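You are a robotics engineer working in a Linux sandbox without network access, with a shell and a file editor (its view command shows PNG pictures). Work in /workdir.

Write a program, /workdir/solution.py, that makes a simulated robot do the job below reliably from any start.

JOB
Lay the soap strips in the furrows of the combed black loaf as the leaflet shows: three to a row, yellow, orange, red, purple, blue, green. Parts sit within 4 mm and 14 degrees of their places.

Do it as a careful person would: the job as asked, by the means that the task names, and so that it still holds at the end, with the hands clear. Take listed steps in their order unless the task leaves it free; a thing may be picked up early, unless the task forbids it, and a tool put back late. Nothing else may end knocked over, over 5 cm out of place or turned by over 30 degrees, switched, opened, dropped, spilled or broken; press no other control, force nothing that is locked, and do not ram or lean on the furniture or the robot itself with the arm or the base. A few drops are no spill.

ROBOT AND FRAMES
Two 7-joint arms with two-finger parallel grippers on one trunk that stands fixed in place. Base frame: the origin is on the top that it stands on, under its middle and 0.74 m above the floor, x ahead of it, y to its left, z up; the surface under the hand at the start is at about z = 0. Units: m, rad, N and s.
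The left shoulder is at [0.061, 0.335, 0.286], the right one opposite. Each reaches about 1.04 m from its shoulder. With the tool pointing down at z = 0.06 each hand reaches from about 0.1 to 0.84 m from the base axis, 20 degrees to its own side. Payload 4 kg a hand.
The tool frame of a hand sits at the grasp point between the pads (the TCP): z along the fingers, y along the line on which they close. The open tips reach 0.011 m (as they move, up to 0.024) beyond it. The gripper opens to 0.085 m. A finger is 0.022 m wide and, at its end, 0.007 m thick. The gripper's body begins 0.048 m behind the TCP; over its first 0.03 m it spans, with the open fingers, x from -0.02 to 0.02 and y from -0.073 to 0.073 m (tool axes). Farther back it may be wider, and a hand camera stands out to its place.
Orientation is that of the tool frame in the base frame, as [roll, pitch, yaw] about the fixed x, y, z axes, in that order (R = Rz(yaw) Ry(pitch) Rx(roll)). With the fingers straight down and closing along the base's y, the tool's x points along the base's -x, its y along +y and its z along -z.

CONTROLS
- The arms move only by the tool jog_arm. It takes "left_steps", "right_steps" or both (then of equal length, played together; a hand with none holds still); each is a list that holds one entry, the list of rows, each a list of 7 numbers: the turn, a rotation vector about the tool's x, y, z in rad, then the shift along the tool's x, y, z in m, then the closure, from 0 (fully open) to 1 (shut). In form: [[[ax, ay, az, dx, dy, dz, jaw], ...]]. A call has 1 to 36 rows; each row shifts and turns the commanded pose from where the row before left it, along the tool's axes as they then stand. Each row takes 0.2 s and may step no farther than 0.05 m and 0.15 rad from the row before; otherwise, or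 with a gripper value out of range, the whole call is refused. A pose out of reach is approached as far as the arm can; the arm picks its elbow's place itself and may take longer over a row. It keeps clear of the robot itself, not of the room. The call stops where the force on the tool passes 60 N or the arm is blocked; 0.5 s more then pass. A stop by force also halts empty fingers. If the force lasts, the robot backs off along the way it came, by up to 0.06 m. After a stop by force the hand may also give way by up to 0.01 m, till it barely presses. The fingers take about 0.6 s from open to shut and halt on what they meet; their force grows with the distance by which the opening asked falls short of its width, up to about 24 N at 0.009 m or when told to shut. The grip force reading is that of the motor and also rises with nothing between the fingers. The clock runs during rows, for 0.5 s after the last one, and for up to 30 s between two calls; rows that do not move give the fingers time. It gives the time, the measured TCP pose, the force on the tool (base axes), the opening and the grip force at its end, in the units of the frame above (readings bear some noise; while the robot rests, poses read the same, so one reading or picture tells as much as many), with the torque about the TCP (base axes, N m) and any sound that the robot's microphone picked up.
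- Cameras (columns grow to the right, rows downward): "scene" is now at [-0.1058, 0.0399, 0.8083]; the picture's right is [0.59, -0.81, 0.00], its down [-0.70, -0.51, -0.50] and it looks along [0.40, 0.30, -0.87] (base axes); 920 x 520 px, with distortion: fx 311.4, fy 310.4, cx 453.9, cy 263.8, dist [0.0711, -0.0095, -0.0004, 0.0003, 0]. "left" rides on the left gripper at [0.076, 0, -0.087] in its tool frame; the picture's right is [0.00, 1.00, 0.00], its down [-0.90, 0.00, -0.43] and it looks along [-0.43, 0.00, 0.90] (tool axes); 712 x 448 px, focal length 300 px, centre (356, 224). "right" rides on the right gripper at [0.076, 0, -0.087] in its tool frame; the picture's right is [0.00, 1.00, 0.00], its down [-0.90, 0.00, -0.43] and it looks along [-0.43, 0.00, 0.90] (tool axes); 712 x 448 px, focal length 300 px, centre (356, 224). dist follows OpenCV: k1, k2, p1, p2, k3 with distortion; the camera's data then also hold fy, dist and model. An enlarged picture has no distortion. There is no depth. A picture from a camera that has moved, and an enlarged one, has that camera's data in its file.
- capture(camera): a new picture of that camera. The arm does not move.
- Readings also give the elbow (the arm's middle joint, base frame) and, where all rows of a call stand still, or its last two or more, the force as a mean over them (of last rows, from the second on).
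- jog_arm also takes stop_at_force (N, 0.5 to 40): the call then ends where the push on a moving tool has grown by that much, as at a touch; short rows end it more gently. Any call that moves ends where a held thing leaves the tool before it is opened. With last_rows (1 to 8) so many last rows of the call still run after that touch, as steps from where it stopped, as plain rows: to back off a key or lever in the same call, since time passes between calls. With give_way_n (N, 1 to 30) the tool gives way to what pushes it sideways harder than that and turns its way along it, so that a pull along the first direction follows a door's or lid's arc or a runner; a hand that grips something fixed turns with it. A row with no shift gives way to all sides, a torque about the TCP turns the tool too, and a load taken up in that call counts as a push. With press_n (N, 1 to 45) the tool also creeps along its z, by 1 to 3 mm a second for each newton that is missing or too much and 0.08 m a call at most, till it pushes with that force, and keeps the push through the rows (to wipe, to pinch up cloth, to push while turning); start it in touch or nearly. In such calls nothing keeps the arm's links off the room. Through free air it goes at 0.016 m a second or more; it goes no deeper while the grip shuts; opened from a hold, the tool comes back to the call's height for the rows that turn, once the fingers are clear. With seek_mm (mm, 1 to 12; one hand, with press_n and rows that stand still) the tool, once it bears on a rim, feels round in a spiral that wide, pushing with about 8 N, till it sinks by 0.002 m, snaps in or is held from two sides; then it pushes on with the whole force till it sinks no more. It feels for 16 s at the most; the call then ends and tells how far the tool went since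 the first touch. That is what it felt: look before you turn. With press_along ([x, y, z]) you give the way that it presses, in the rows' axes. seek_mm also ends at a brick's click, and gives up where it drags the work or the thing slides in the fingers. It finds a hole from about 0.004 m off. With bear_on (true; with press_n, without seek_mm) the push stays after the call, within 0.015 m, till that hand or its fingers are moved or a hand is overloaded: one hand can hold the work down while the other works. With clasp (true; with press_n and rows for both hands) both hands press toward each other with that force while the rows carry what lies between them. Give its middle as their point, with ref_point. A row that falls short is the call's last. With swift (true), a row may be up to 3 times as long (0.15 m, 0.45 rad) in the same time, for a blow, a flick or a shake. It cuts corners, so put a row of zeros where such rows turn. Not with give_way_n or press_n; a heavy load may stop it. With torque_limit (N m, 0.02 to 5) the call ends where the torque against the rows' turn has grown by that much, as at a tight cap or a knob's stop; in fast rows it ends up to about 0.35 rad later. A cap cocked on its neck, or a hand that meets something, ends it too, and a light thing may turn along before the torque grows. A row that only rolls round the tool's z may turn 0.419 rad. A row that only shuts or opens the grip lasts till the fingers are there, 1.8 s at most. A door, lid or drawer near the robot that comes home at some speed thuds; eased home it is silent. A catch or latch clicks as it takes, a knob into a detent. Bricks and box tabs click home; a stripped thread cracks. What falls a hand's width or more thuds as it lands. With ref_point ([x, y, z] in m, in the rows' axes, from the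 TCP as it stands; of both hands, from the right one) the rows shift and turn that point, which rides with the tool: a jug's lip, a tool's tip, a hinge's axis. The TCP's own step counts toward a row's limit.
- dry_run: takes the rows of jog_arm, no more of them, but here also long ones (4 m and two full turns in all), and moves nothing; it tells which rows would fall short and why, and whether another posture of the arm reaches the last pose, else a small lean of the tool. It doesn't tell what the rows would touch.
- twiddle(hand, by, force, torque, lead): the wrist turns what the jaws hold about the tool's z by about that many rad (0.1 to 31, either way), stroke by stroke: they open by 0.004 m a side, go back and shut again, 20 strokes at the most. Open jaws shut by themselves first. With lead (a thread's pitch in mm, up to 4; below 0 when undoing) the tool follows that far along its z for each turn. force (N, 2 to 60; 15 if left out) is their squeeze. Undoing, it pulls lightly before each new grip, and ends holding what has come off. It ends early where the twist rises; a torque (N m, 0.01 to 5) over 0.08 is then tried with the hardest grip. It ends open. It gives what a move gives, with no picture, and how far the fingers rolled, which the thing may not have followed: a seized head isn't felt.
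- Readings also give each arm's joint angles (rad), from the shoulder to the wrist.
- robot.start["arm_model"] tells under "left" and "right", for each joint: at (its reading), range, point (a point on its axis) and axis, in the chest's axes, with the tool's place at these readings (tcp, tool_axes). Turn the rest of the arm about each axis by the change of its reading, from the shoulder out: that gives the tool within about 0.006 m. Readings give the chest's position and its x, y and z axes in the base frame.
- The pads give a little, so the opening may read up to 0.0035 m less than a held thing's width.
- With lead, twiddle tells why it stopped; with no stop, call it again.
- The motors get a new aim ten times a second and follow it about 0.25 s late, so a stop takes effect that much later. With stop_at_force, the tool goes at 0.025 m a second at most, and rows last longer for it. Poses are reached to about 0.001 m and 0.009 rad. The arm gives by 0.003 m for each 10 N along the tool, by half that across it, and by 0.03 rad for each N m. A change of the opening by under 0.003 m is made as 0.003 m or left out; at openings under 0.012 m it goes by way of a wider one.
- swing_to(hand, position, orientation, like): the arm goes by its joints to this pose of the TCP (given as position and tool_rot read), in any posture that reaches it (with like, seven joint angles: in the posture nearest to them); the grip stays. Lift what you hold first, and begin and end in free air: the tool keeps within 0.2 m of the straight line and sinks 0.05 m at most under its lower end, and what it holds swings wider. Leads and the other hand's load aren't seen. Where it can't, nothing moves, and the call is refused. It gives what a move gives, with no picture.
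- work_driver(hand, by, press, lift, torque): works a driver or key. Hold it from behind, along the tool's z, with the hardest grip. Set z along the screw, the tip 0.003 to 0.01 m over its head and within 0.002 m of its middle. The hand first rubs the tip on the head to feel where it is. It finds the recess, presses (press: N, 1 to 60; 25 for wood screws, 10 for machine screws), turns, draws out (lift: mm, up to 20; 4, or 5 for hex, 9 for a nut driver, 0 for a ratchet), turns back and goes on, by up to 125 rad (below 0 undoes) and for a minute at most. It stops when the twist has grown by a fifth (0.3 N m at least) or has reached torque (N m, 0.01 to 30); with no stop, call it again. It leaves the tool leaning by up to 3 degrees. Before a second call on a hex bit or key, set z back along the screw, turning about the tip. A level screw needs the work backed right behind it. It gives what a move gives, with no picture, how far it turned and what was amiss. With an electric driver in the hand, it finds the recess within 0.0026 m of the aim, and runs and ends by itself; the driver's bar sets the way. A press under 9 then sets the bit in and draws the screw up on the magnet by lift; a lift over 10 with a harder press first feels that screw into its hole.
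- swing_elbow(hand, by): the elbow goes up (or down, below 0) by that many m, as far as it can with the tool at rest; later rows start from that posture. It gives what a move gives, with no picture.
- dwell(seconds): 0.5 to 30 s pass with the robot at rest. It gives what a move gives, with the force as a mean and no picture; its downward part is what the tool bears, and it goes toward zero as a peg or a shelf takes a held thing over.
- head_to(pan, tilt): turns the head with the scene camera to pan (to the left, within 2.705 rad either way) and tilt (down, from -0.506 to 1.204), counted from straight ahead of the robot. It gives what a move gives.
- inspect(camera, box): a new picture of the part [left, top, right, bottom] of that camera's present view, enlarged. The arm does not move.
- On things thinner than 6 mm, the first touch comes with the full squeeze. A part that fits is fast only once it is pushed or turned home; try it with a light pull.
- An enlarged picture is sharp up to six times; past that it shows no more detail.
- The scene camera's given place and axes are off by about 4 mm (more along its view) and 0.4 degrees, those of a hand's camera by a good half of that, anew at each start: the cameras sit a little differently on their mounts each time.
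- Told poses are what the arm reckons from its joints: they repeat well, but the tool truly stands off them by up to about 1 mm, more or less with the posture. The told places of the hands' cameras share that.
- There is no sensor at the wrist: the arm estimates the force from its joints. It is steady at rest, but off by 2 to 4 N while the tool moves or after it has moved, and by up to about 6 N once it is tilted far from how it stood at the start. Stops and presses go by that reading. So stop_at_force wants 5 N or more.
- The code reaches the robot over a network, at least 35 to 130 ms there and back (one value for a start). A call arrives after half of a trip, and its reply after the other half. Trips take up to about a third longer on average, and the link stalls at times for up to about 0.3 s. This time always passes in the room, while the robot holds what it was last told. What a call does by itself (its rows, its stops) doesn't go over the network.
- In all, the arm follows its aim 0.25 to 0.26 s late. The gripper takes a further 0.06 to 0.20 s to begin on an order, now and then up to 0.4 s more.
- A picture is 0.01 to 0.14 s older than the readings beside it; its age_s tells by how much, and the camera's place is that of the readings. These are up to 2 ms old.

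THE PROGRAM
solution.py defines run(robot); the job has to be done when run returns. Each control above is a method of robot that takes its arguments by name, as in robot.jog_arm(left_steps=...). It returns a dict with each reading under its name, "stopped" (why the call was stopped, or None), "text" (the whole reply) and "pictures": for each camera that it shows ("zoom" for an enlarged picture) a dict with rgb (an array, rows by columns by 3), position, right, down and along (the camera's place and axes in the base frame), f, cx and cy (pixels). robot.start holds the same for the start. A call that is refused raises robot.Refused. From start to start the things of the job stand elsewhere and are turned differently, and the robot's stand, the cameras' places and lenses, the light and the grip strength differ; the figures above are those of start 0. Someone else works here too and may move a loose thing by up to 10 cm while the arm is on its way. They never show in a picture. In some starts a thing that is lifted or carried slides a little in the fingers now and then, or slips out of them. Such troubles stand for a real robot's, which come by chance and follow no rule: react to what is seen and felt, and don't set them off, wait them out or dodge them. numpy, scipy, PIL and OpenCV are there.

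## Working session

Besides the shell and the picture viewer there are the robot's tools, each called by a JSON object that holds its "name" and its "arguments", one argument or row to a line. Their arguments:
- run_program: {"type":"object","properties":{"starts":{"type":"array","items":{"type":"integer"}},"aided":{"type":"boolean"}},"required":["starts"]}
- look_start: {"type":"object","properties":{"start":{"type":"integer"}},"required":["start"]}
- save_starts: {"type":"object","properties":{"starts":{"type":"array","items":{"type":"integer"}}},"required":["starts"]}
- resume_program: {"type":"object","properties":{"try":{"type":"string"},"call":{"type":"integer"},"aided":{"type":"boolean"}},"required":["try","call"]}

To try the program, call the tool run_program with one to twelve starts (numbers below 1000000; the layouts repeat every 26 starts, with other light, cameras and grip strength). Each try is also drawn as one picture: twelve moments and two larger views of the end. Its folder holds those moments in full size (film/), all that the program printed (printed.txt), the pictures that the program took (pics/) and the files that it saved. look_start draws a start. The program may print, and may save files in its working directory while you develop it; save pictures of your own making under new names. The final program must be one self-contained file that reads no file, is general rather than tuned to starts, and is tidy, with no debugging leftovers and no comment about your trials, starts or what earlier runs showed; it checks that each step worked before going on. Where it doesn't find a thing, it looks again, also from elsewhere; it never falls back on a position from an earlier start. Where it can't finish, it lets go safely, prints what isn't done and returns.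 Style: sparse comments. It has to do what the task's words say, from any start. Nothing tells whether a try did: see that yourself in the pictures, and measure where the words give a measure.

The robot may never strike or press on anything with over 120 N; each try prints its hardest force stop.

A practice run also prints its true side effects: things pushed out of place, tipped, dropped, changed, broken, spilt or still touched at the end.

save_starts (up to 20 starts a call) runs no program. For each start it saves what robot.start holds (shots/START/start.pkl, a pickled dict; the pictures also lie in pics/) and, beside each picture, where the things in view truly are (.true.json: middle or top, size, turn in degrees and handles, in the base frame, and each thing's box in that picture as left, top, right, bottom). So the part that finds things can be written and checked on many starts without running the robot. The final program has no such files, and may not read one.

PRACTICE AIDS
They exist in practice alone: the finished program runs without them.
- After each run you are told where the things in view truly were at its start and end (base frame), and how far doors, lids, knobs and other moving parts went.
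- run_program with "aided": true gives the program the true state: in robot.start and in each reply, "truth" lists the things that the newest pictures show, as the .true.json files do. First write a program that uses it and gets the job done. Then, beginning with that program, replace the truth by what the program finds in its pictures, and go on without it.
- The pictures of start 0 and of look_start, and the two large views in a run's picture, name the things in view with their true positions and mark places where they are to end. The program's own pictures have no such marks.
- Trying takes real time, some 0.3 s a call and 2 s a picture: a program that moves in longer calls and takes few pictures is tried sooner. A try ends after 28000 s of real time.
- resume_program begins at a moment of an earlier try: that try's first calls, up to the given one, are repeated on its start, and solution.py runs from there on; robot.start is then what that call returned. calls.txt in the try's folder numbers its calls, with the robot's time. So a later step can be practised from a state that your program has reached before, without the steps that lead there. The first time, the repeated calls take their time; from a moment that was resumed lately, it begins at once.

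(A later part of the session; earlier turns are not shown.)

```bash
cd /workdir && cat src/a_base.py src/b_vision.py
```

```text
"""Lay 18 soap strips in the furrows of the combed loaf, three to a row, in rainbow order."""
import itertools
from contextlib import suppress
from types import SimpleNamespace

import cv2
import numpy as np
from scipy.ndimage import gaussian_filter, map_coordinates, maximum_filter1d, median_filter
from scipy.optimize import least_squares
from scipy.spatial.transform import Rotation

# Hue ranges in degrees, listed from the far furrow to the near one.
COLOURS = {'yellow': (38, 90), 'orange': (4, 28), 'red': (-25, 4),
           'purple': (238, 290), 'blue': (195, 238), 'green': (100, 170)}

LENGTH, WIDTH, HEIGHT = 0.095, 0.013, 0.0147
RIM_Z, FLOOR_Z = 0.0996, 0.0916
RIM_OUTER, RIM_INNER = (0.0518, 0.1538), (0.0445, 0.148)
FURROWS = (0.0365, 0.0222, 0.0074, -0.0074, -0.0222, -0.0365)
SEATS = (-0.098, 0.0, 0.098)

SPAN, TIP = 0.0853, 0.0244   # widest opening; how far the tips reach past the TCP
OPEN, LOOSE = 0.026, 0.016   # openings to take and to let go of a strip
NARROW = 0.018               # opening to take one off the loaf
GRIP_Z = 0.0063              # height of the tips above a strip's underside
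MARGIN = 0.004
deg = np.radians
inv = np.linalg.inv


class Trouble(Exception):
    """A step did not go as planned."""


# ---------------------------------------------------------------- geometry

def frame(x=0.0, y=0.0, z=0.0, yaw=0.0, pitch=0.0, roll=0.0):
    x, y, z, yaw, pitch, roll = np.broadcast_arrays(x, y, z, yaw, pitch, roll)
    T = np.tile(np.eye(4), (x.size, 1, 1))
    angles = np.stack([roll, pitch, yaw], -1).reshape(-1, 3)
    T[:, :3, :3] = Rotation.from_euler('xyz', angles).as_matrix()
    T[:, :3, 3] = np.stack([x, y, z], -1).reshape(-1, 3)
    return T.reshape(x.shape + (4, 4))


DOWN = np.diag([-1.0, 1.0, -1.0, 1.0])
FLIP = np.diag([-1.0, -1.0, 1.0, 1.0])


def grid(*axes):
    return [a.ravel() for a in np.meshgrid(*axes, indexing='ij')]


def apply(T, points):
    return np.asarray(points) @ T[..., :3, :3].swapaxes(-1, -2) + T[..., None, :3, 3]


def shifted(T, by):
    T = T.copy()
    T[..., :3, 3] += by
    return T


def raised(T, by):
    return shifted(T, [0, 0, by])


def heading(T):
    return np.arctan2(T[..., 1, 0], T[..., 0, 0])


def half_turn(angle):
    return (angle + np.pi / 2) % np.pi - np.pi / 2


def apart(A, B):
    """Distance and angle between two strip poses; a strip's ends are alike."""
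    return np.linalg.norm(A[:2, 3] - B[:2, 3]), abs(half_turn(heading(A) - heading(B)))


def turns(R):
    return Rotation.from_matrix(R).as_rotvec()


def line(A, B):
    turn, shift = turns(A[:3, :3].T @ B[:3, :3]), B[:3, 3] - A[:3, 3]
    count = 2 + int(max(np.linalg.norm(shift) / 0.003, np.linalg.norm(turn) / 0.012))
    t = np.linspace(0, 1, count)[:, None]
    T = shifted(np.tile(A, (count, 1, 1)), t * shift)
    T[:, :3, :3] = A[:3, :3] @ Rotation.from_rotvec(t * turn).as_matrix()
    return T


def thinned(path, step, turn):
    """Poses of a dense path, about step metres or turn radians apart."""
    shift = np.linalg.norm(np.diff(path[:, :3, 3], axis=0), axis=1)
    angle = np.linalg.norm(turns(path[:-1, :3, :3].swapaxes(1, 2) @ path[1:, :3, :3]), axis=1)
    effort = np.r_[0, np.cumsum(np.maximum(shift / step, angle / turn) + 1e-9)]
    marks = np.linspace(0, effort[-1], 1 + int(np.ceil(effort[-1])))
    return np.unique(np.searchsorted(effort, marks).clip(0, len(path) - 1))


class Solid:
    """A box in some frame, with its surface blown up by a radius."""

    def __init__(self, T, x0, x1, y0, y1, z0, z1, radius=0.0):
        low, high = np.sort([[x0, y0, z0], [x1, y1, z1]], axis=0)
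        T = T @ frame(*(low + high) / 2)
        self.R, self.centre = T[:3, :3].astype(np.float32), T[:3, 3].astype(np.float32)
        self.half, self.radius = ((high - low) / 2).astype(np.float32), radius
        self.extent = np.abs(self.R) @ self.half + radius

    def distance(self, points):
        over = np.abs((points - self.centre) @ self.R) - self.half
        out = np.maximum(over, 0)
        return np.sqrt(np.einsum('...i,...i', out, out)) - self.radius - 0.01 * ~out.any(-1)

    def blocks(self, eye, rays, pad):
        """Whether the stretches from eye to eye + ray pass through it."""
        start, rays = (eye - self.centre) @ self.R, rays @ self.R + 1e-12
        middle, half = -start / rays, (self.half + self.radius + pad) / np.abs(rays)
        return (middle - half).max(-1).clip(0) < np.minimum((middle + half).min(-1), 1)


def capsule(a, b, radius):
    along = b - a
    T = frame(*a, np.arctan2(along[1], along[0]), -np.arctan2(along[2], np.hypot(*along[:2])))
    return Solid(T, 0, np.linalg.norm(along), 0, 0, 0, 0, radius)


def clearance(points, radii, solids, cap=0.03):
    """Least distance of each set of balls (sets, balls, 3) from the solids."""
    points = points.astype(np.float32)
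    reach = np.broadcast_to(radii, points.shape[1]).astype(np.float32)
    low, high = (points - reach[:, None]).min(1) - cap, (points + reach[:, None]).max(1) + cap
    least = np.full(len(points), cap)
    for s in solids:
        near = ((low < s.centre + s.extent) & (high > s.centre - s.extent)).all(1) & (least > 0)
        if near.any():
            least[near] = np.minimum(least[near], (s.distance(points[near]) - reach).min(1))
    return least


def mould_solids(T):
    return [Solid(T, -0.058, 0.058, -0.159, 0.159, 0, 0.1, 0.002),
            Solid(T, -0.056, 0.056, -0.183, 0.183, 0.072, 0.083, 0.004),
            Solid(T, -0.033, 0.033, 0.16, 0.184, 0.09, 0.113, 0.003),
            Solid(T, -0.033, 0.033, -0.16, -0.184, 0.09, 0.113, 0.003)]


def rim_solids(T):
    return mould_solids(T)[2:] + [Solid(T, *box, 0, RIM_Z) for s in (-1, 1) for box in (
        (s * RIM_INNER[0], s * 0.058, -0.159, 0.159), (-0.058, 0.058, s * RIM_INNER[1], s * 0.159))]


def bench_solids(T):
    """Leaflets, racks, trays and walls, in the frame of the mould's place on the bench."""
    solids = [Solid(T, *box) for box in (
        (0.135, 0.345, -0.22, 0.22, 0.066, 0.081), (0.142, 0.345, 0.205, 0.22, 0, 0.07),
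        (0.142, 0.345, -0.205, -0.22, 0, 0.07), (-0.06, 0.06, -0.361, -0.41, 0, 0.016),
        (-0.078, 0.078, -0.373, -0.41, 0, 0.057), (-0.11, 0.11, -0.405, -0.52, 0, 0.058),
        (-0.17, -0.14, -0.42, -0.51, 0, 0.013), (-0.2, 0.15, -0.52, -1.2, 0, 0.085),
        (-0.215, -0.01, 0.355, 0.71, 0, 0.06), (-0.36, -0.25, 0.36, 0.75, 0, 0.07),
        (-1, 1, -1.17, -2, 0, 2), (0.34, 1, -2, 2, 0, 2))]
    for x, y, z in ((0.1445, 0, 0.08), (0.0275, 0.56, 0), (0.1445, -0.665, 0)):
        solids.append(Solid(T @ frame(x, y, z, pitch=deg(36)), 0, 0.005, -0.21, 0.21, 0, 0.33))
        solids.append(Solid(T @ frame(x, y, z), 0.1, 0.25, -0.21, 0.21, 0, 0.13))
    return solids


def strip_solid(T):
    return Solid(T, -LENGTH / 2, LENGTH / 2, -WIDTH / 2, WIDTH / 2, 0, HEIGHT)


def rectangle(half, z):
    return np.stack(grid((-half[0], half[0]), (-half[1], half[1]), z), 1)


MAST = [Solid(frame(), 0, 0, 0, 0, 0, 0.01, 0.05),
        Solid(frame(), -0.06, 0.065, -0.03, 0.03, 0.04, 0.12),
        Solid(frame(-0.02, pitch=-0.16), 0, 0, 0, 0, 0.1, 0.8, 0.03)]
SPINE = np.c_[np.linspace(-0.041, 0.041, 12), np.zeros(12), np.full(12, HEIGHT / 2)]
SHAPE = np.array([(sx * x, sy * y, z) for sx in (-1, 1) for sy in (-1, 1) for x, y, z in (
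    (0.0473, 0.0045, 0), (0.045, 0.0058, 0), (0.0475, 0.0045, 0.009), (0.045, 0.0064, 0.003),
    (0.045, 0.0064, 0.009), (0.0468, 0.003, 0.0125), (0.044, 0.0048, 0.0128), (0.043, 0.0018, HEIGHT))])


def tip_reach(opening):
    return TIP - 0.057 + np.sqrt(0.057 ** 2 - max(opening / 2 - 0.006, 0) ** 2)


def finger_sections(opening):
    """Cross-sections of one finger, from its tip back: half x, inner y, outer y, z."""
    w, tip = opening / 2, tip_reach(opening)
    return np.array([(0.009, w, w + 0.0076, tip), (0.011, w, w + 0.015, tip - 0.005),
                     (0.011, w, w + 0.017, tip - 0.034), (0.0195, w + 0.002, w + 0.029, tip - 0.045),
                     (0.0195, w / 2 + 0.004, 0.053 + 0.5 * w, tip / 2 - 0.058),
                     (0.0195, 0.007, 0.063 + 0.24 * w, -0.07), (0.0195, 0.007, 0.05, -0.09)])


def box_surface(x0, x1, y0, y1, z0, z1):
    axes = [np.linspace(a, b, 2 + int(abs(b - a) / 0.012)) for a, b in ((x0, x1), (y0, y1), (z0, z1))]
    P = np.stack(grid(*axes), 1)
    return P[((P == P.min(0)) | (P == P.max(0))).any(1)]


CAMERA = frame(0.076, 0, -0.087, pitch=-0.444) @ frame(yaw=np.pi / 2)


def hand_balls(opening):
    """The hand and wrist as balls in the tool frame."""
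    points, sections = [], finger_sections(opening)
    for a, b in zip(sections, sections[1:]):
        for x, inner, outer, z in np.linspace(a, b, 1 + int(np.ceil((a[3] - b[3]) / 0.009)), endpoint=False):
            points += [(sx * x, sy * y, z) for sx in (-1, 1) for sy in (-1, 1)
                       for y in np.linspace(inner, outer, 2 + int((outer - inner) / 0.02))]
            points += [(0, sy * outer, z) for sy in (-1, 1)]
    points = np.vstack([points, apply(CAMERA, box_surface(-0.022, 0.022, -0.021, 0.021, -0.025, 0))])
    balls = [(0, 0, z, 0.04 if z > -0.14 else 0.046) for z in np.arange(-0.112, -0.3, -0.02)]
    balls += [(0, 0, -0.31, 0.062)] + [(0.07, y, -0.152, 0.018) for y in (-0.03, -0.01, 0.01, 0.03)]
    balls += [(-0.045, y, z, 0.017) for y in (-0.005, 0.005) for z in (-0.1, -0.11)]
    balls = np.vstack([np.c_[points, np.zeros(len(points))], balls])
    return balls[:, :3], balls[:, 3]


# ---------------------------------------------------------------- pictures

def correction(mount):
    return frame(*mount[:3], *mount[3:6])


def camera_pose(picture):
    T = frame(*picture['position'])
    T[:3, :3] = Rotation.from_matrix(np.array([picture[k] for k in ('right', 'down', 'along')]).T).as_matrix()
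    return T


class View:
    """A picture with its camera. A hand camera's told place is corrected by mount."""

    def __init__(self, picture, tool=np.eye(4), mount=np.zeros(6), opening=None):
        self.rgb = np.asarray(picture['rgb']).astype(np.float32)
        self.height, self.width = self.rgb.shape[:2]
        self.focal = np.array([picture['f'], picture.get('fy', picture['f'])])
        self.middle = np.array([picture['cx'], picture['cy']]) - 0.5
        self.dist = picture.get('dist')
        self.tool, self.on_tool = tool, inv(tool) @ camera_pose(picture)
        self.remount(mount)
        self.hand = np.zeros((self.height, self.width), np.uint8)
        if opening is not None:
            self.draw_hand(opening)

    def remount(self, mount):
        self.T = self.tool @ CAMERA @ correction(mount) @ inv(CAMERA) @ self.on_tool
        self.eye = self.T[:3, 3]

    def project(self, points):
        local = (points - self.eye) @ self.T[:3, :3]
        flat = local[..., :2] / np.maximum(local[..., 2:], 1e-3)
        if self.dist is not None:
            r2 = (flat ** 2).sum(-1, keepdims=True).clip(0, 4)
            flat = flat * (1 + self.dist[0] * r2 + self.dist[1] * r2 ** 2 + self.dist[4] * r2 ** 3)
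        return flat * self.focal + self.middle

    def on_plane(self, pixels, z):
        flat = (pixels - self.middle) / self.focal
        rays = np.concatenate([flat, np.ones_like(flat[..., :1])], -1) @ self.T[:3, :3].T
        return self.eye + rays * (self.eye[2] - z) / np.maximum(-rays[..., 2:], 0.02)

    def sample(self, image, pose, xs, ys, z):
        """An image's values over a grid in a frame, one row for each x."""
        x, y = np.meshgrid(xs, ys, indexing='ij')
        pixels = self.project(apply(pose, np.stack([x, y, np.full_like(x, z)], -1)))
        return map_coordinates(image.astype(np.float32), pixels[..., ::-1].transpose(2, 0, 1), order=1)

    def silhouette(self, points, grow=0):
        mask = np.zeros_like(self.hand)
        corners = np.round(self.project(points).clip(-3000, 3000)).astype(np.int32)
        cv2.fillConvexPoly(mask, cv2.convexHull(corners), 1)
        return cv2.dilate(mask, np.ones((2 * grow + 1,) * 2, np.uint8)) > 0

    def draw_hand(self, opening):
        sections = finger_sections(opening)[:-1]
        for a, b, side in zip([*sections[:-1]] * 2, [*sections[1:]] * 2, np.repeat((-1, 1), 5)):
            corners = [(sx * s[0], side * y, s[3]) for s in (a, b) for sx in (-1, 1) for y in s[1:3]]
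            self.hand |= self.silhouette(apply(self.tool, corners), 4)
        self.hand |= self.silhouette(apply(self.tool, rectangle((0.02, 0.07), (-0.05, -0.08))), 4)

    def shows(self, points, solids=(), border=6):
        u, v = np.round(self.project(points).clip(-1, 5000)).astype(int).T
        inside = (u >= border) & (u < self.width - border) & (v >= border) & (v < self.height - border)
        inside[inside] = self.hand[v[inside], u[inside]] == 0
        for s in solids:
            inside &= ~s.blocks(self.eye, points - self.eye, 0.001)
        return inside

    def hidden(self, solids, z):
        """Pixels where the plane at height z is covered by the hand or a solid."""
        u, v = np.meshgrid(np.arange(0.5, self.width, 2), np.arange(0.5, self.height, 2))
        rays = (self.on_plane(np.stack([u, v], -1), z) - self.eye).astype(np.float32)
        mask = np.linalg.norm(rays, axis=-1) > 0.75
        for s in solids:
            mask[~mask] = s.blocks(self.eye, rays[~mask], 0.003)
        mask = cv2.resize(mask.astype(np.uint8), (self.width, self.height), interpolation=cv2.INTER_NEAREST)
        mask[[0, -1]] = mask[:, [0, -1]] = 1
        return (mask | self.hand) > 0

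    def cast(self):
        """The colour of grey things in this picture."""
        pixels = self.rgb[::4, ::4].reshape(-1, 3)
        top, low = pixels.max(1), pixels.min(1)
        grey = pixels[(top > 70) & (top < 235) & (top - low < 0.3 * top)]
        return np.median(grey / grey.mean(1, keepdims=True), 0) if len(grey) > 200 else np.ones(3)

    def balance(self, cast):
        hsv = cv2.cvtColor((self.rgb / cast).astype(np.float32), cv2.COLOR_RGB2HSV)
        self.hue, self.value = (hsv[..., 0] + 40) % 360 - 40, hsv[..., 2]
        self.saturation = np.minimum(hsv[..., 1], cv2.cvtColor(self.rgb, cv2.COLOR_RGB2HSV)[..., 1] + 0.03)

    def mask(self, colour=None):
        low, high = COLOURS.get(colour, (-40, 320))
        mask = (self.hue > low - 5) & (self.hue < high + 5) & (self.saturation > 0.27)
        mask &= self.saturation * self.value > 14
        return cv2.medianBlur(mask.astype(np.uint8), 3) > 0

    def glazed(self, colour):
        """The mask with the highlights inside it filled."""
        mask, size = self.mask(colour), 1 + 2 * int(0.003 * self.focal[0] / (self.eye[2] - RIM_Z))
        closed = cv2.morphologyEx(mask.astype(np.uint8), cv2.MORPH_CLOSE, np.ones((size, size))) > 0
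        return mask | closed & (self.value > 150) & (self.saturation < 0.4)

    def chroma(self, colour):
        return self.mask(colour) * self.saturation * self.value


def spot_mould(view, centre, reach, yaws):
    """Best match of a crimson ring round something that is not bare bench: score, pose."""
    step = 0.002
    xs, ys = (np.arange(c - r - 0.17, c + r + 0.17, step) for c, r in zip(centre, reach))
    points = np.stack([*np.meshgrid(xs, ys, indexing='ij'), np.full((len(xs), len(ys)), RIM_Z)], -1)
    u, v = view.project(points).astype(np.float32).transpose(2, 0, 1)
    top = cv2.remap(view.rgb / view.cast().astype(np.float32), u, v, cv2.INTER_LINEAR) + 4
    r, g, b = top.transpose(2, 0, 1)
    known = top.max(2) > 4.5
    crimson = (np.clip(((r - g) / r - 0.25) / 0.25, 0, 1) * (b > 0.9 * g)).astype(np.float32)
    filling = (known & (crimson < 0.3) & ((top.max(2) < 90) | (top.min(2) < 0.6 * top.max(2)))).astype(np.float32)
    x, y = np.meshgrid(*[np.arange(-85, 86) * step] * 2, indexing='ij')
    best = (-np.inf, None)
    for yaw in yaws:
        a, c = np.abs(x * np.cos(yaw) + y * np.sin(yaw)), np.abs(y * np.cos(yaw) - x * np.sin(yaw))
        beyond = np.maximum(a - RIM_OUTER[0], c - RIM_OUTER[1])
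        ring, inside, outside = (m / m.sum() for m in (
            (beyond < 0) & (beyond > -0.007), beyond < -0.012, (beyond > 0.001) & (beyond < 0.006)))
        score = cv2.filter2D(crimson, -1, ring - inside - 0.5 * outside) + cv2.filter2D(filling, -1, inside)
        score = score[85:-85, 85:-85]
        i, j = np.unravel_index(score.argmax(), score.shape)
        if score[i, j] > best[0]:
            best = (score[i, j], frame(xs[i + 85], ys[j + 85], yaw=yaw))
    return best


def rim_samples():
    points, normals = [], []
    for (a, b), outward in ((RIM_OUTER, 1), (RIM_INNER, -1)):
        for s in (-1, 1):
            points += [(s * a, y, RIM_Z) for y in np.linspace(-0.14, 0.14, 60)]
            points += [(x, s * b, RIM_Z) for x in np.linspace(-0.038, 0.038, 30)]
            normals += [(s * outward, 0, 0)] * 60 + [(0, s * outward, 0)] * 30
    return np.array(points), np.array(normals, float)


RIM_POINTS, RIM_NORMALS = rim_samples()


def rim_edges(view, mould, window):
    """Look for the rim's edges where they stand free against what lies below."""
    points, normals = apply(mould, RIM_POINTS), RIM_NORMALS @ mould[:3, :3].T
    sight = view.eye - points
    which = np.flatnonzero(view.shows(points, border=10) & ((sight * normals).sum(1) < 0)
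                           & (np.linalg.norm(sight, axis=1) < 2.2 * sight[:, 2]))
    points, normals = points[which], normals[which]
    pixels = view.project(points)
    along = view.project(points + 0.001 * np.cross([0, 0, 1], normals)) - pixels
    across = along[:, ::-1] * [1, -1] / np.linalg.norm(along, axis=1, keepdims=True)
    span = ((view.project(points + window * normals) - pixels) * across).sum(1, keepdims=True)
    across, span = across * np.sign(span), np.maximum(np.abs(span), 2.5)
    trial = pixels[:, None] + (span * np.linspace(-1, 1, 81))[..., None] * across[:, None]
    redness = cv2.GaussianBlur(view.rgb[..., 0] - view.rgb[..., 1], (0, 0), 0.7)
    inner, outer = (map_coordinates(redness, (trial + k * across[:, None])[..., ::-1].transpose(2, 0, 1), order=1)
                    for k in (-1, 1))
    drop = inner - outer
    at = drop.argmax(1)
    found = (drop.max(1, initial=0) > 12) & (at > 0) & (at < 80)
    return SimpleNamespace(points=RIM_POINTS[which][found], pixels=trial[np.arange(len(at)), at][found],
                           across=across[found], expected=which, found=which[found])


def fit_rim(views, mould, mount=None, windows=(0.005, 0.002)):
    """Refine the mould's pose, and the camera's mount if given, on the rim's edges.

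    Returns the pose, the mount, and for the long sides and the ends: how many edge points should show,
    and the share of them that agree.
    """
    x = np.zeros(3) if mount is None else np.r_[0, 0, 0, mount]
    spread = np.array([0.01, 0.01, 0.03] + [0.003] * 3 + [0.004] * 3)[:len(x)]

    def placed(x):
        for view in views if mount is not None else ():
            view.remount(x[3:])
        return mould @ frame(x[0], x[1], yaw=x[2])

    def misses(x):
        pose = placed(x)
        return np.concatenate([((v.project(apply(pose, e.points)) - e.pixels) * e.across).sum(1)
                               for v, e in zip(views, edges)] + [x / spread])

    for window in windows:
        pose = placed(x)
        edges = [rim_edges(view, pose, window) for view in views]
        x = least_squares(misses, x, loss='cauchy', f_scale=0.6, x_scale=1e-3).x
    agreeing = np.concatenate([e.found for e in edges])[np.abs(misses(x)[:-len(x)]) < 1.3]
    expected, agree = (np.abs(RIM_NORMALS[i, :2]).sum(0) for i in (np.concatenate([e.expected for e in edges]), agreeing))
    return placed(x), x[3:], expected, agree / np.maximum(expected, 1)


class Outline:
    """The extremes of a mask in many directions; those that touch hidden pixels are only bounds."""

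    def __init__(self, view, mask, hidden, pose):
        self.view, self.mask, self.hidden = view, mask, hidden
        edge = np.vstack(cv2.findContours(mask.astype(np.uint8), cv2.RETR_EXTERNAL, cv2.CHAIN_APPROX_NONE)[0])[:, 0]
        cut = cv2.dilate(hidden.astype(np.uint8), np.ones((5, 5), np.uint8))[edge[:, 1], edge[:, 0]] > 0
        ends = view.project(apply(pose, SPINE[[0, -1]]))
        angles = np.arctan2(*(ends[1] - ends[0])[::-1]) + deg(
            np.add.outer((0, 180), (-12, 0, 12, 30, 55, 75, 84, 90, 96, 105, 125, 150)).ravel())
        self.ways = np.stack([np.cos(angles), np.sin(angles)])
        extent = edge @ self.ways
        self.bound = extent[cut].max(0, initial=-np.inf) > extent.max(0) - 1
        self.extent = extent.max(0) + 0.5
        self.scale = np.linalg.norm(pose[:3, 3] - view.eye) / view.focal[0]

    def misses(self, pose, grow):
        over = ((self.view.project(apply(pose, SHAPE)) @ self.ways).max(0) + grow - self.extent) * self.scale
        return np.where(self.bound, np.minimum(over, 0), over)


def fit_strip(outlines, start):
    """Fit a strip to its outlines: level at the given height from one, freely from several."""
    prior = np.array([0.0006, 0.003, 0.003, 0.003, 0.003, 0.0003])[:4 if len(outlines) == 1 else 6]

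    def placed(x):
        _, along, across, yaw, z, pitch = np.r_[x, 0, 0][:6]
        return start @ frame(along, across, z, yaw, pitch)

    def misses(x):
        return np.concatenate([o.misses(placed(x), x[0]) for o in outlines] + [x * prior])

    fit = least_squares(misses, 0 * prior, loss='soft_l1', f_scale=0.001,
                        x_scale=(1, 1e-3, 1e-3, 0.02, 1e-3, 0.02)[:len(prior)])
    pose, first = placed(fit.x), outlines[0]
    model = first.view.silhouette(apply(pose, SHAPE))
    shown = (model & ~first.hidden).sum()
    error = np.sqrt((fit.fun[:-len(prior)] ** 2).sum() / max(sum((~o.bound).sum() for o in outlines), 1))
    return SimpleNamespace(pose=pose, error=error, scale=first.scale, ends=(~first.bound[[1, 13]]).sum(),
                           shown=shown / max(model.sum(), 1), filled=(model & first.mask).sum() / max(shown, 1))


def strip_ends(view, colour, pose):
    """How far a strip's two ends stand off along its axis, the +x end first; nan where none shows."""
    chroma, pixels = view.chroma(colour), view.project(apply(pose, SHAPE))
    axis = np.diff(view.project(apply(pose, SPINE[[0, -1]])), axis=0)[0]
    steps, offsets = np.arange(-0.018, 0.02, 0.0002), []
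    for sign in (1, -1):
        x, _, z = SHAPE[np.argmax(sign * pixels @ axis)]
        # the colour fades a millimetre short of the rounded end
        band = view.sample(chroma, pose, x + sign * (steps - 0.001), np.linspace(-0.0055, 0.0055, 15), z)
        profile = np.percentile(band, 80, axis=1)
        inside = profile > np.maximum(0.55 * maximum_filter1d(profile, 21, origin=10), 4)
        offsets.append(sign * min(steps[:-1][inside[:-1] & ~inside[1:]], key=abs, default=np.nan))
    return np.array(offsets)


def slide(view, colour, pose):
    """How far a strip lies along its axis from this pose; nan if its ends do not tell."""
    ends = strip_ends(view, colour, pose)
    if abs(ends[0] - ends[1]) < 0.003:
        return ends.mean()
    return 0.0 if (abs(ends) < 0.002).any() else np.nan


def covers(view, colour, pose):
    band = view.sample(view.glazed(colour), pose, np.linspace(-0.04, 0.04, 41), np.linspace(-0.004, 0.004, 9), 0.011)
    return band.mean() > 0.55


def posture(view, colour, pose):
    """Which way up a strip lies, from an enlarged picture taken from above.

    Its top is lumpy and its underside flat. So when it leans or lies on its side it looks wider,
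    with one wavy and one straight edge, and upside down its upper face is not dappled.
    """
    xs, ys = np.arange(-0.04, 0.04, 0.00025), np.arange(-0.013, 0.013, 0.0001)
    chroma = view.sample(view.chroma(colour), pose, xs, ys, HEIGHT / 2)
    inside = chroma > 0.35 * median_filter(np.percentile(chroma[:, abs(ys) < 0.005], 75, axis=1), 21)[:, None]
    inside = cv2.morphologyEx(inside.astype(np.uint8), cv2.MORPH_OPEN, np.ones((5, 5)))
    edges = np.array([gaussian_filter(median_filter(ys[::s][inside[:, ::s].argmax(1)], 9), 3) for s in (1, -1)])
    waves = np.array([np.abs(e - np.polyval(np.polyfit(xs, e, 1), xs)).mean() for e in edges]) + 1e-6
    face = np.log(30 + view.sample(view.rgb.min(2), pose, xs, np.arange(-0.004, 0.004, 0.00025), 0.013))
    dapple = np.percentile(np.abs(gaussian_filter(face, (3, 8)) - gaussian_filter(face, 8)), 75)
    lopsided, width = waves.max() / waves.min(), np.median(edges[1] - edges[0])
    rolled = lopsided > 2.8 or lopsided > 1.6 and width > 0.0127
    return SimpleNamespace(rolled=rolled, upright=not rolled and dapple > 0.023, on_side=lopsided > 2.8,
                           aside=edges.mean(), top=np.sign(waves[1] - waves[0] + 1e-9) * pose[:3, 1], raw=(width, lopsided, dapple))


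def blobs(view, colour, mask):
    joined = cv2.morphologyEx(mask.astype(np.uint8), cv2.MORPH_CLOSE, np.ones((3, 3), np.uint8))
    _, labels, stats, _ = cv2.connectedComponentsWithStats(joined)
    low, high = COLOURS[colour]
    for label in np.flatnonzero(stats[1:, cv2.CC_STAT_AREA] > 40) + 1:
        blob = (labels == label) & mask
        if low < np.median(view.hue[blob]) <= high:
            yield blob


def footprint(view, blob, z):
    """Rough pose, length and width of what a blob shows, if that lies at height z."""
    flat = view.on_plane(np.argwhere(blob)[:, ::-1].astype(float), z + HEIGHT / 2)[:, :2]
    middle, sides, angle = cv2.minAreaRect(flat.astype(np.float32) * 1000)
    yaw = deg(angle if sides[0] > sides[1] else angle + 90)
    return frame(middle[0] / 1000, middle[1] / 1000, z, yaw), max(sides) / 1000, min(sides) / 1000


def find_strips(view, hidden, tumbled=()):
    """Strips on the bench. Those of the tumbled colours may lean on something, and so fit less well."""
    found, coloured = [], view.mask()
    for colour in COLOURS:
        mask = view.mask(colour)
        covered = hidden | (cv2.morphologyEx((coloured & ~mask).astype(np.uint8), cv2.MORPH_OPEN, np.ones((5, 5))) > 0)
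        for blob in blobs(view, colour, mask & ~hidden):
            rough, length, width = footprint(view, blob, 0)
            if not (0.028 < length < 0.135 and 0.006 < width < 0.045):
                continue
            fit = fit_strip([Outline(view, blob, covered, rough)], rough)
            if fit.error < (0.0025 if colour in tumbled else 0.0012) + 1.2 * fit.scale and fit.filled > 0.5 and fit.ends:
                fit.colour, fit.whole = colour, fit.ends == 2 and fit.shown > 0.85
                found.append(fit)
    return found


def find_astray(views, colour, mould, seats):
    """The pose of a strip that lies on the loaf or its rim, apart from those in the given seats."""
    outlines, rough = [], None
    for view in views:
        hidden = view.hand > 0
        for seat in seats:
            hidden |= view.silhouette(apply(seat, SHAPE), 2)
        for z in (FLOOR_Z, RIM_Z) if colour == 'red' else ():   # the mould is nearly red too
            hidden |= ~view.silhouette(apply(mould, rectangle(np.subtract(RIM_INNER, 0.0015), z)))
        mask = view.glazed(colour) & ~hidden & view.silhouette(apply(mould, rectangle((0.09, 0.19), (0.09, 0.12))))
        loaf = view.silhouette(apply(mould, rectangle(RIM_OUTER, (RIM_Z, 0.115))))
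        speck = 1 + 2 * int(0.0028 * view.focal[0] / (view.eye[2] - RIM_Z))
        mask = cv2.morphologyEx(cv2.morphologyEx(mask.astype(np.uint8), cv2.MORPH_CLOSE, np.ones((3, 3))),
                                cv2.MORPH_OPEN, np.ones((speck, speck))) > 0
        blob = max(blobs(view, colour, mask), key=lambda blob: (blob & loaf).sum(), default=mask & False)
        if not (blob & loaf).any() or footprint(view, blob, RIM_Z)[1] < 0.028:
            return None
        rough = footprint(view, blob, FLOOR_Z + 0.004)[0] if rough is None else rough
        outlines.append(Outline(view, blob, hidden, rough))
    fit = fit_strip(outlines, rough)
    return fit.pose if fit.pose[2, 3] > 0.07 and fit.error < 0.006 else None
```

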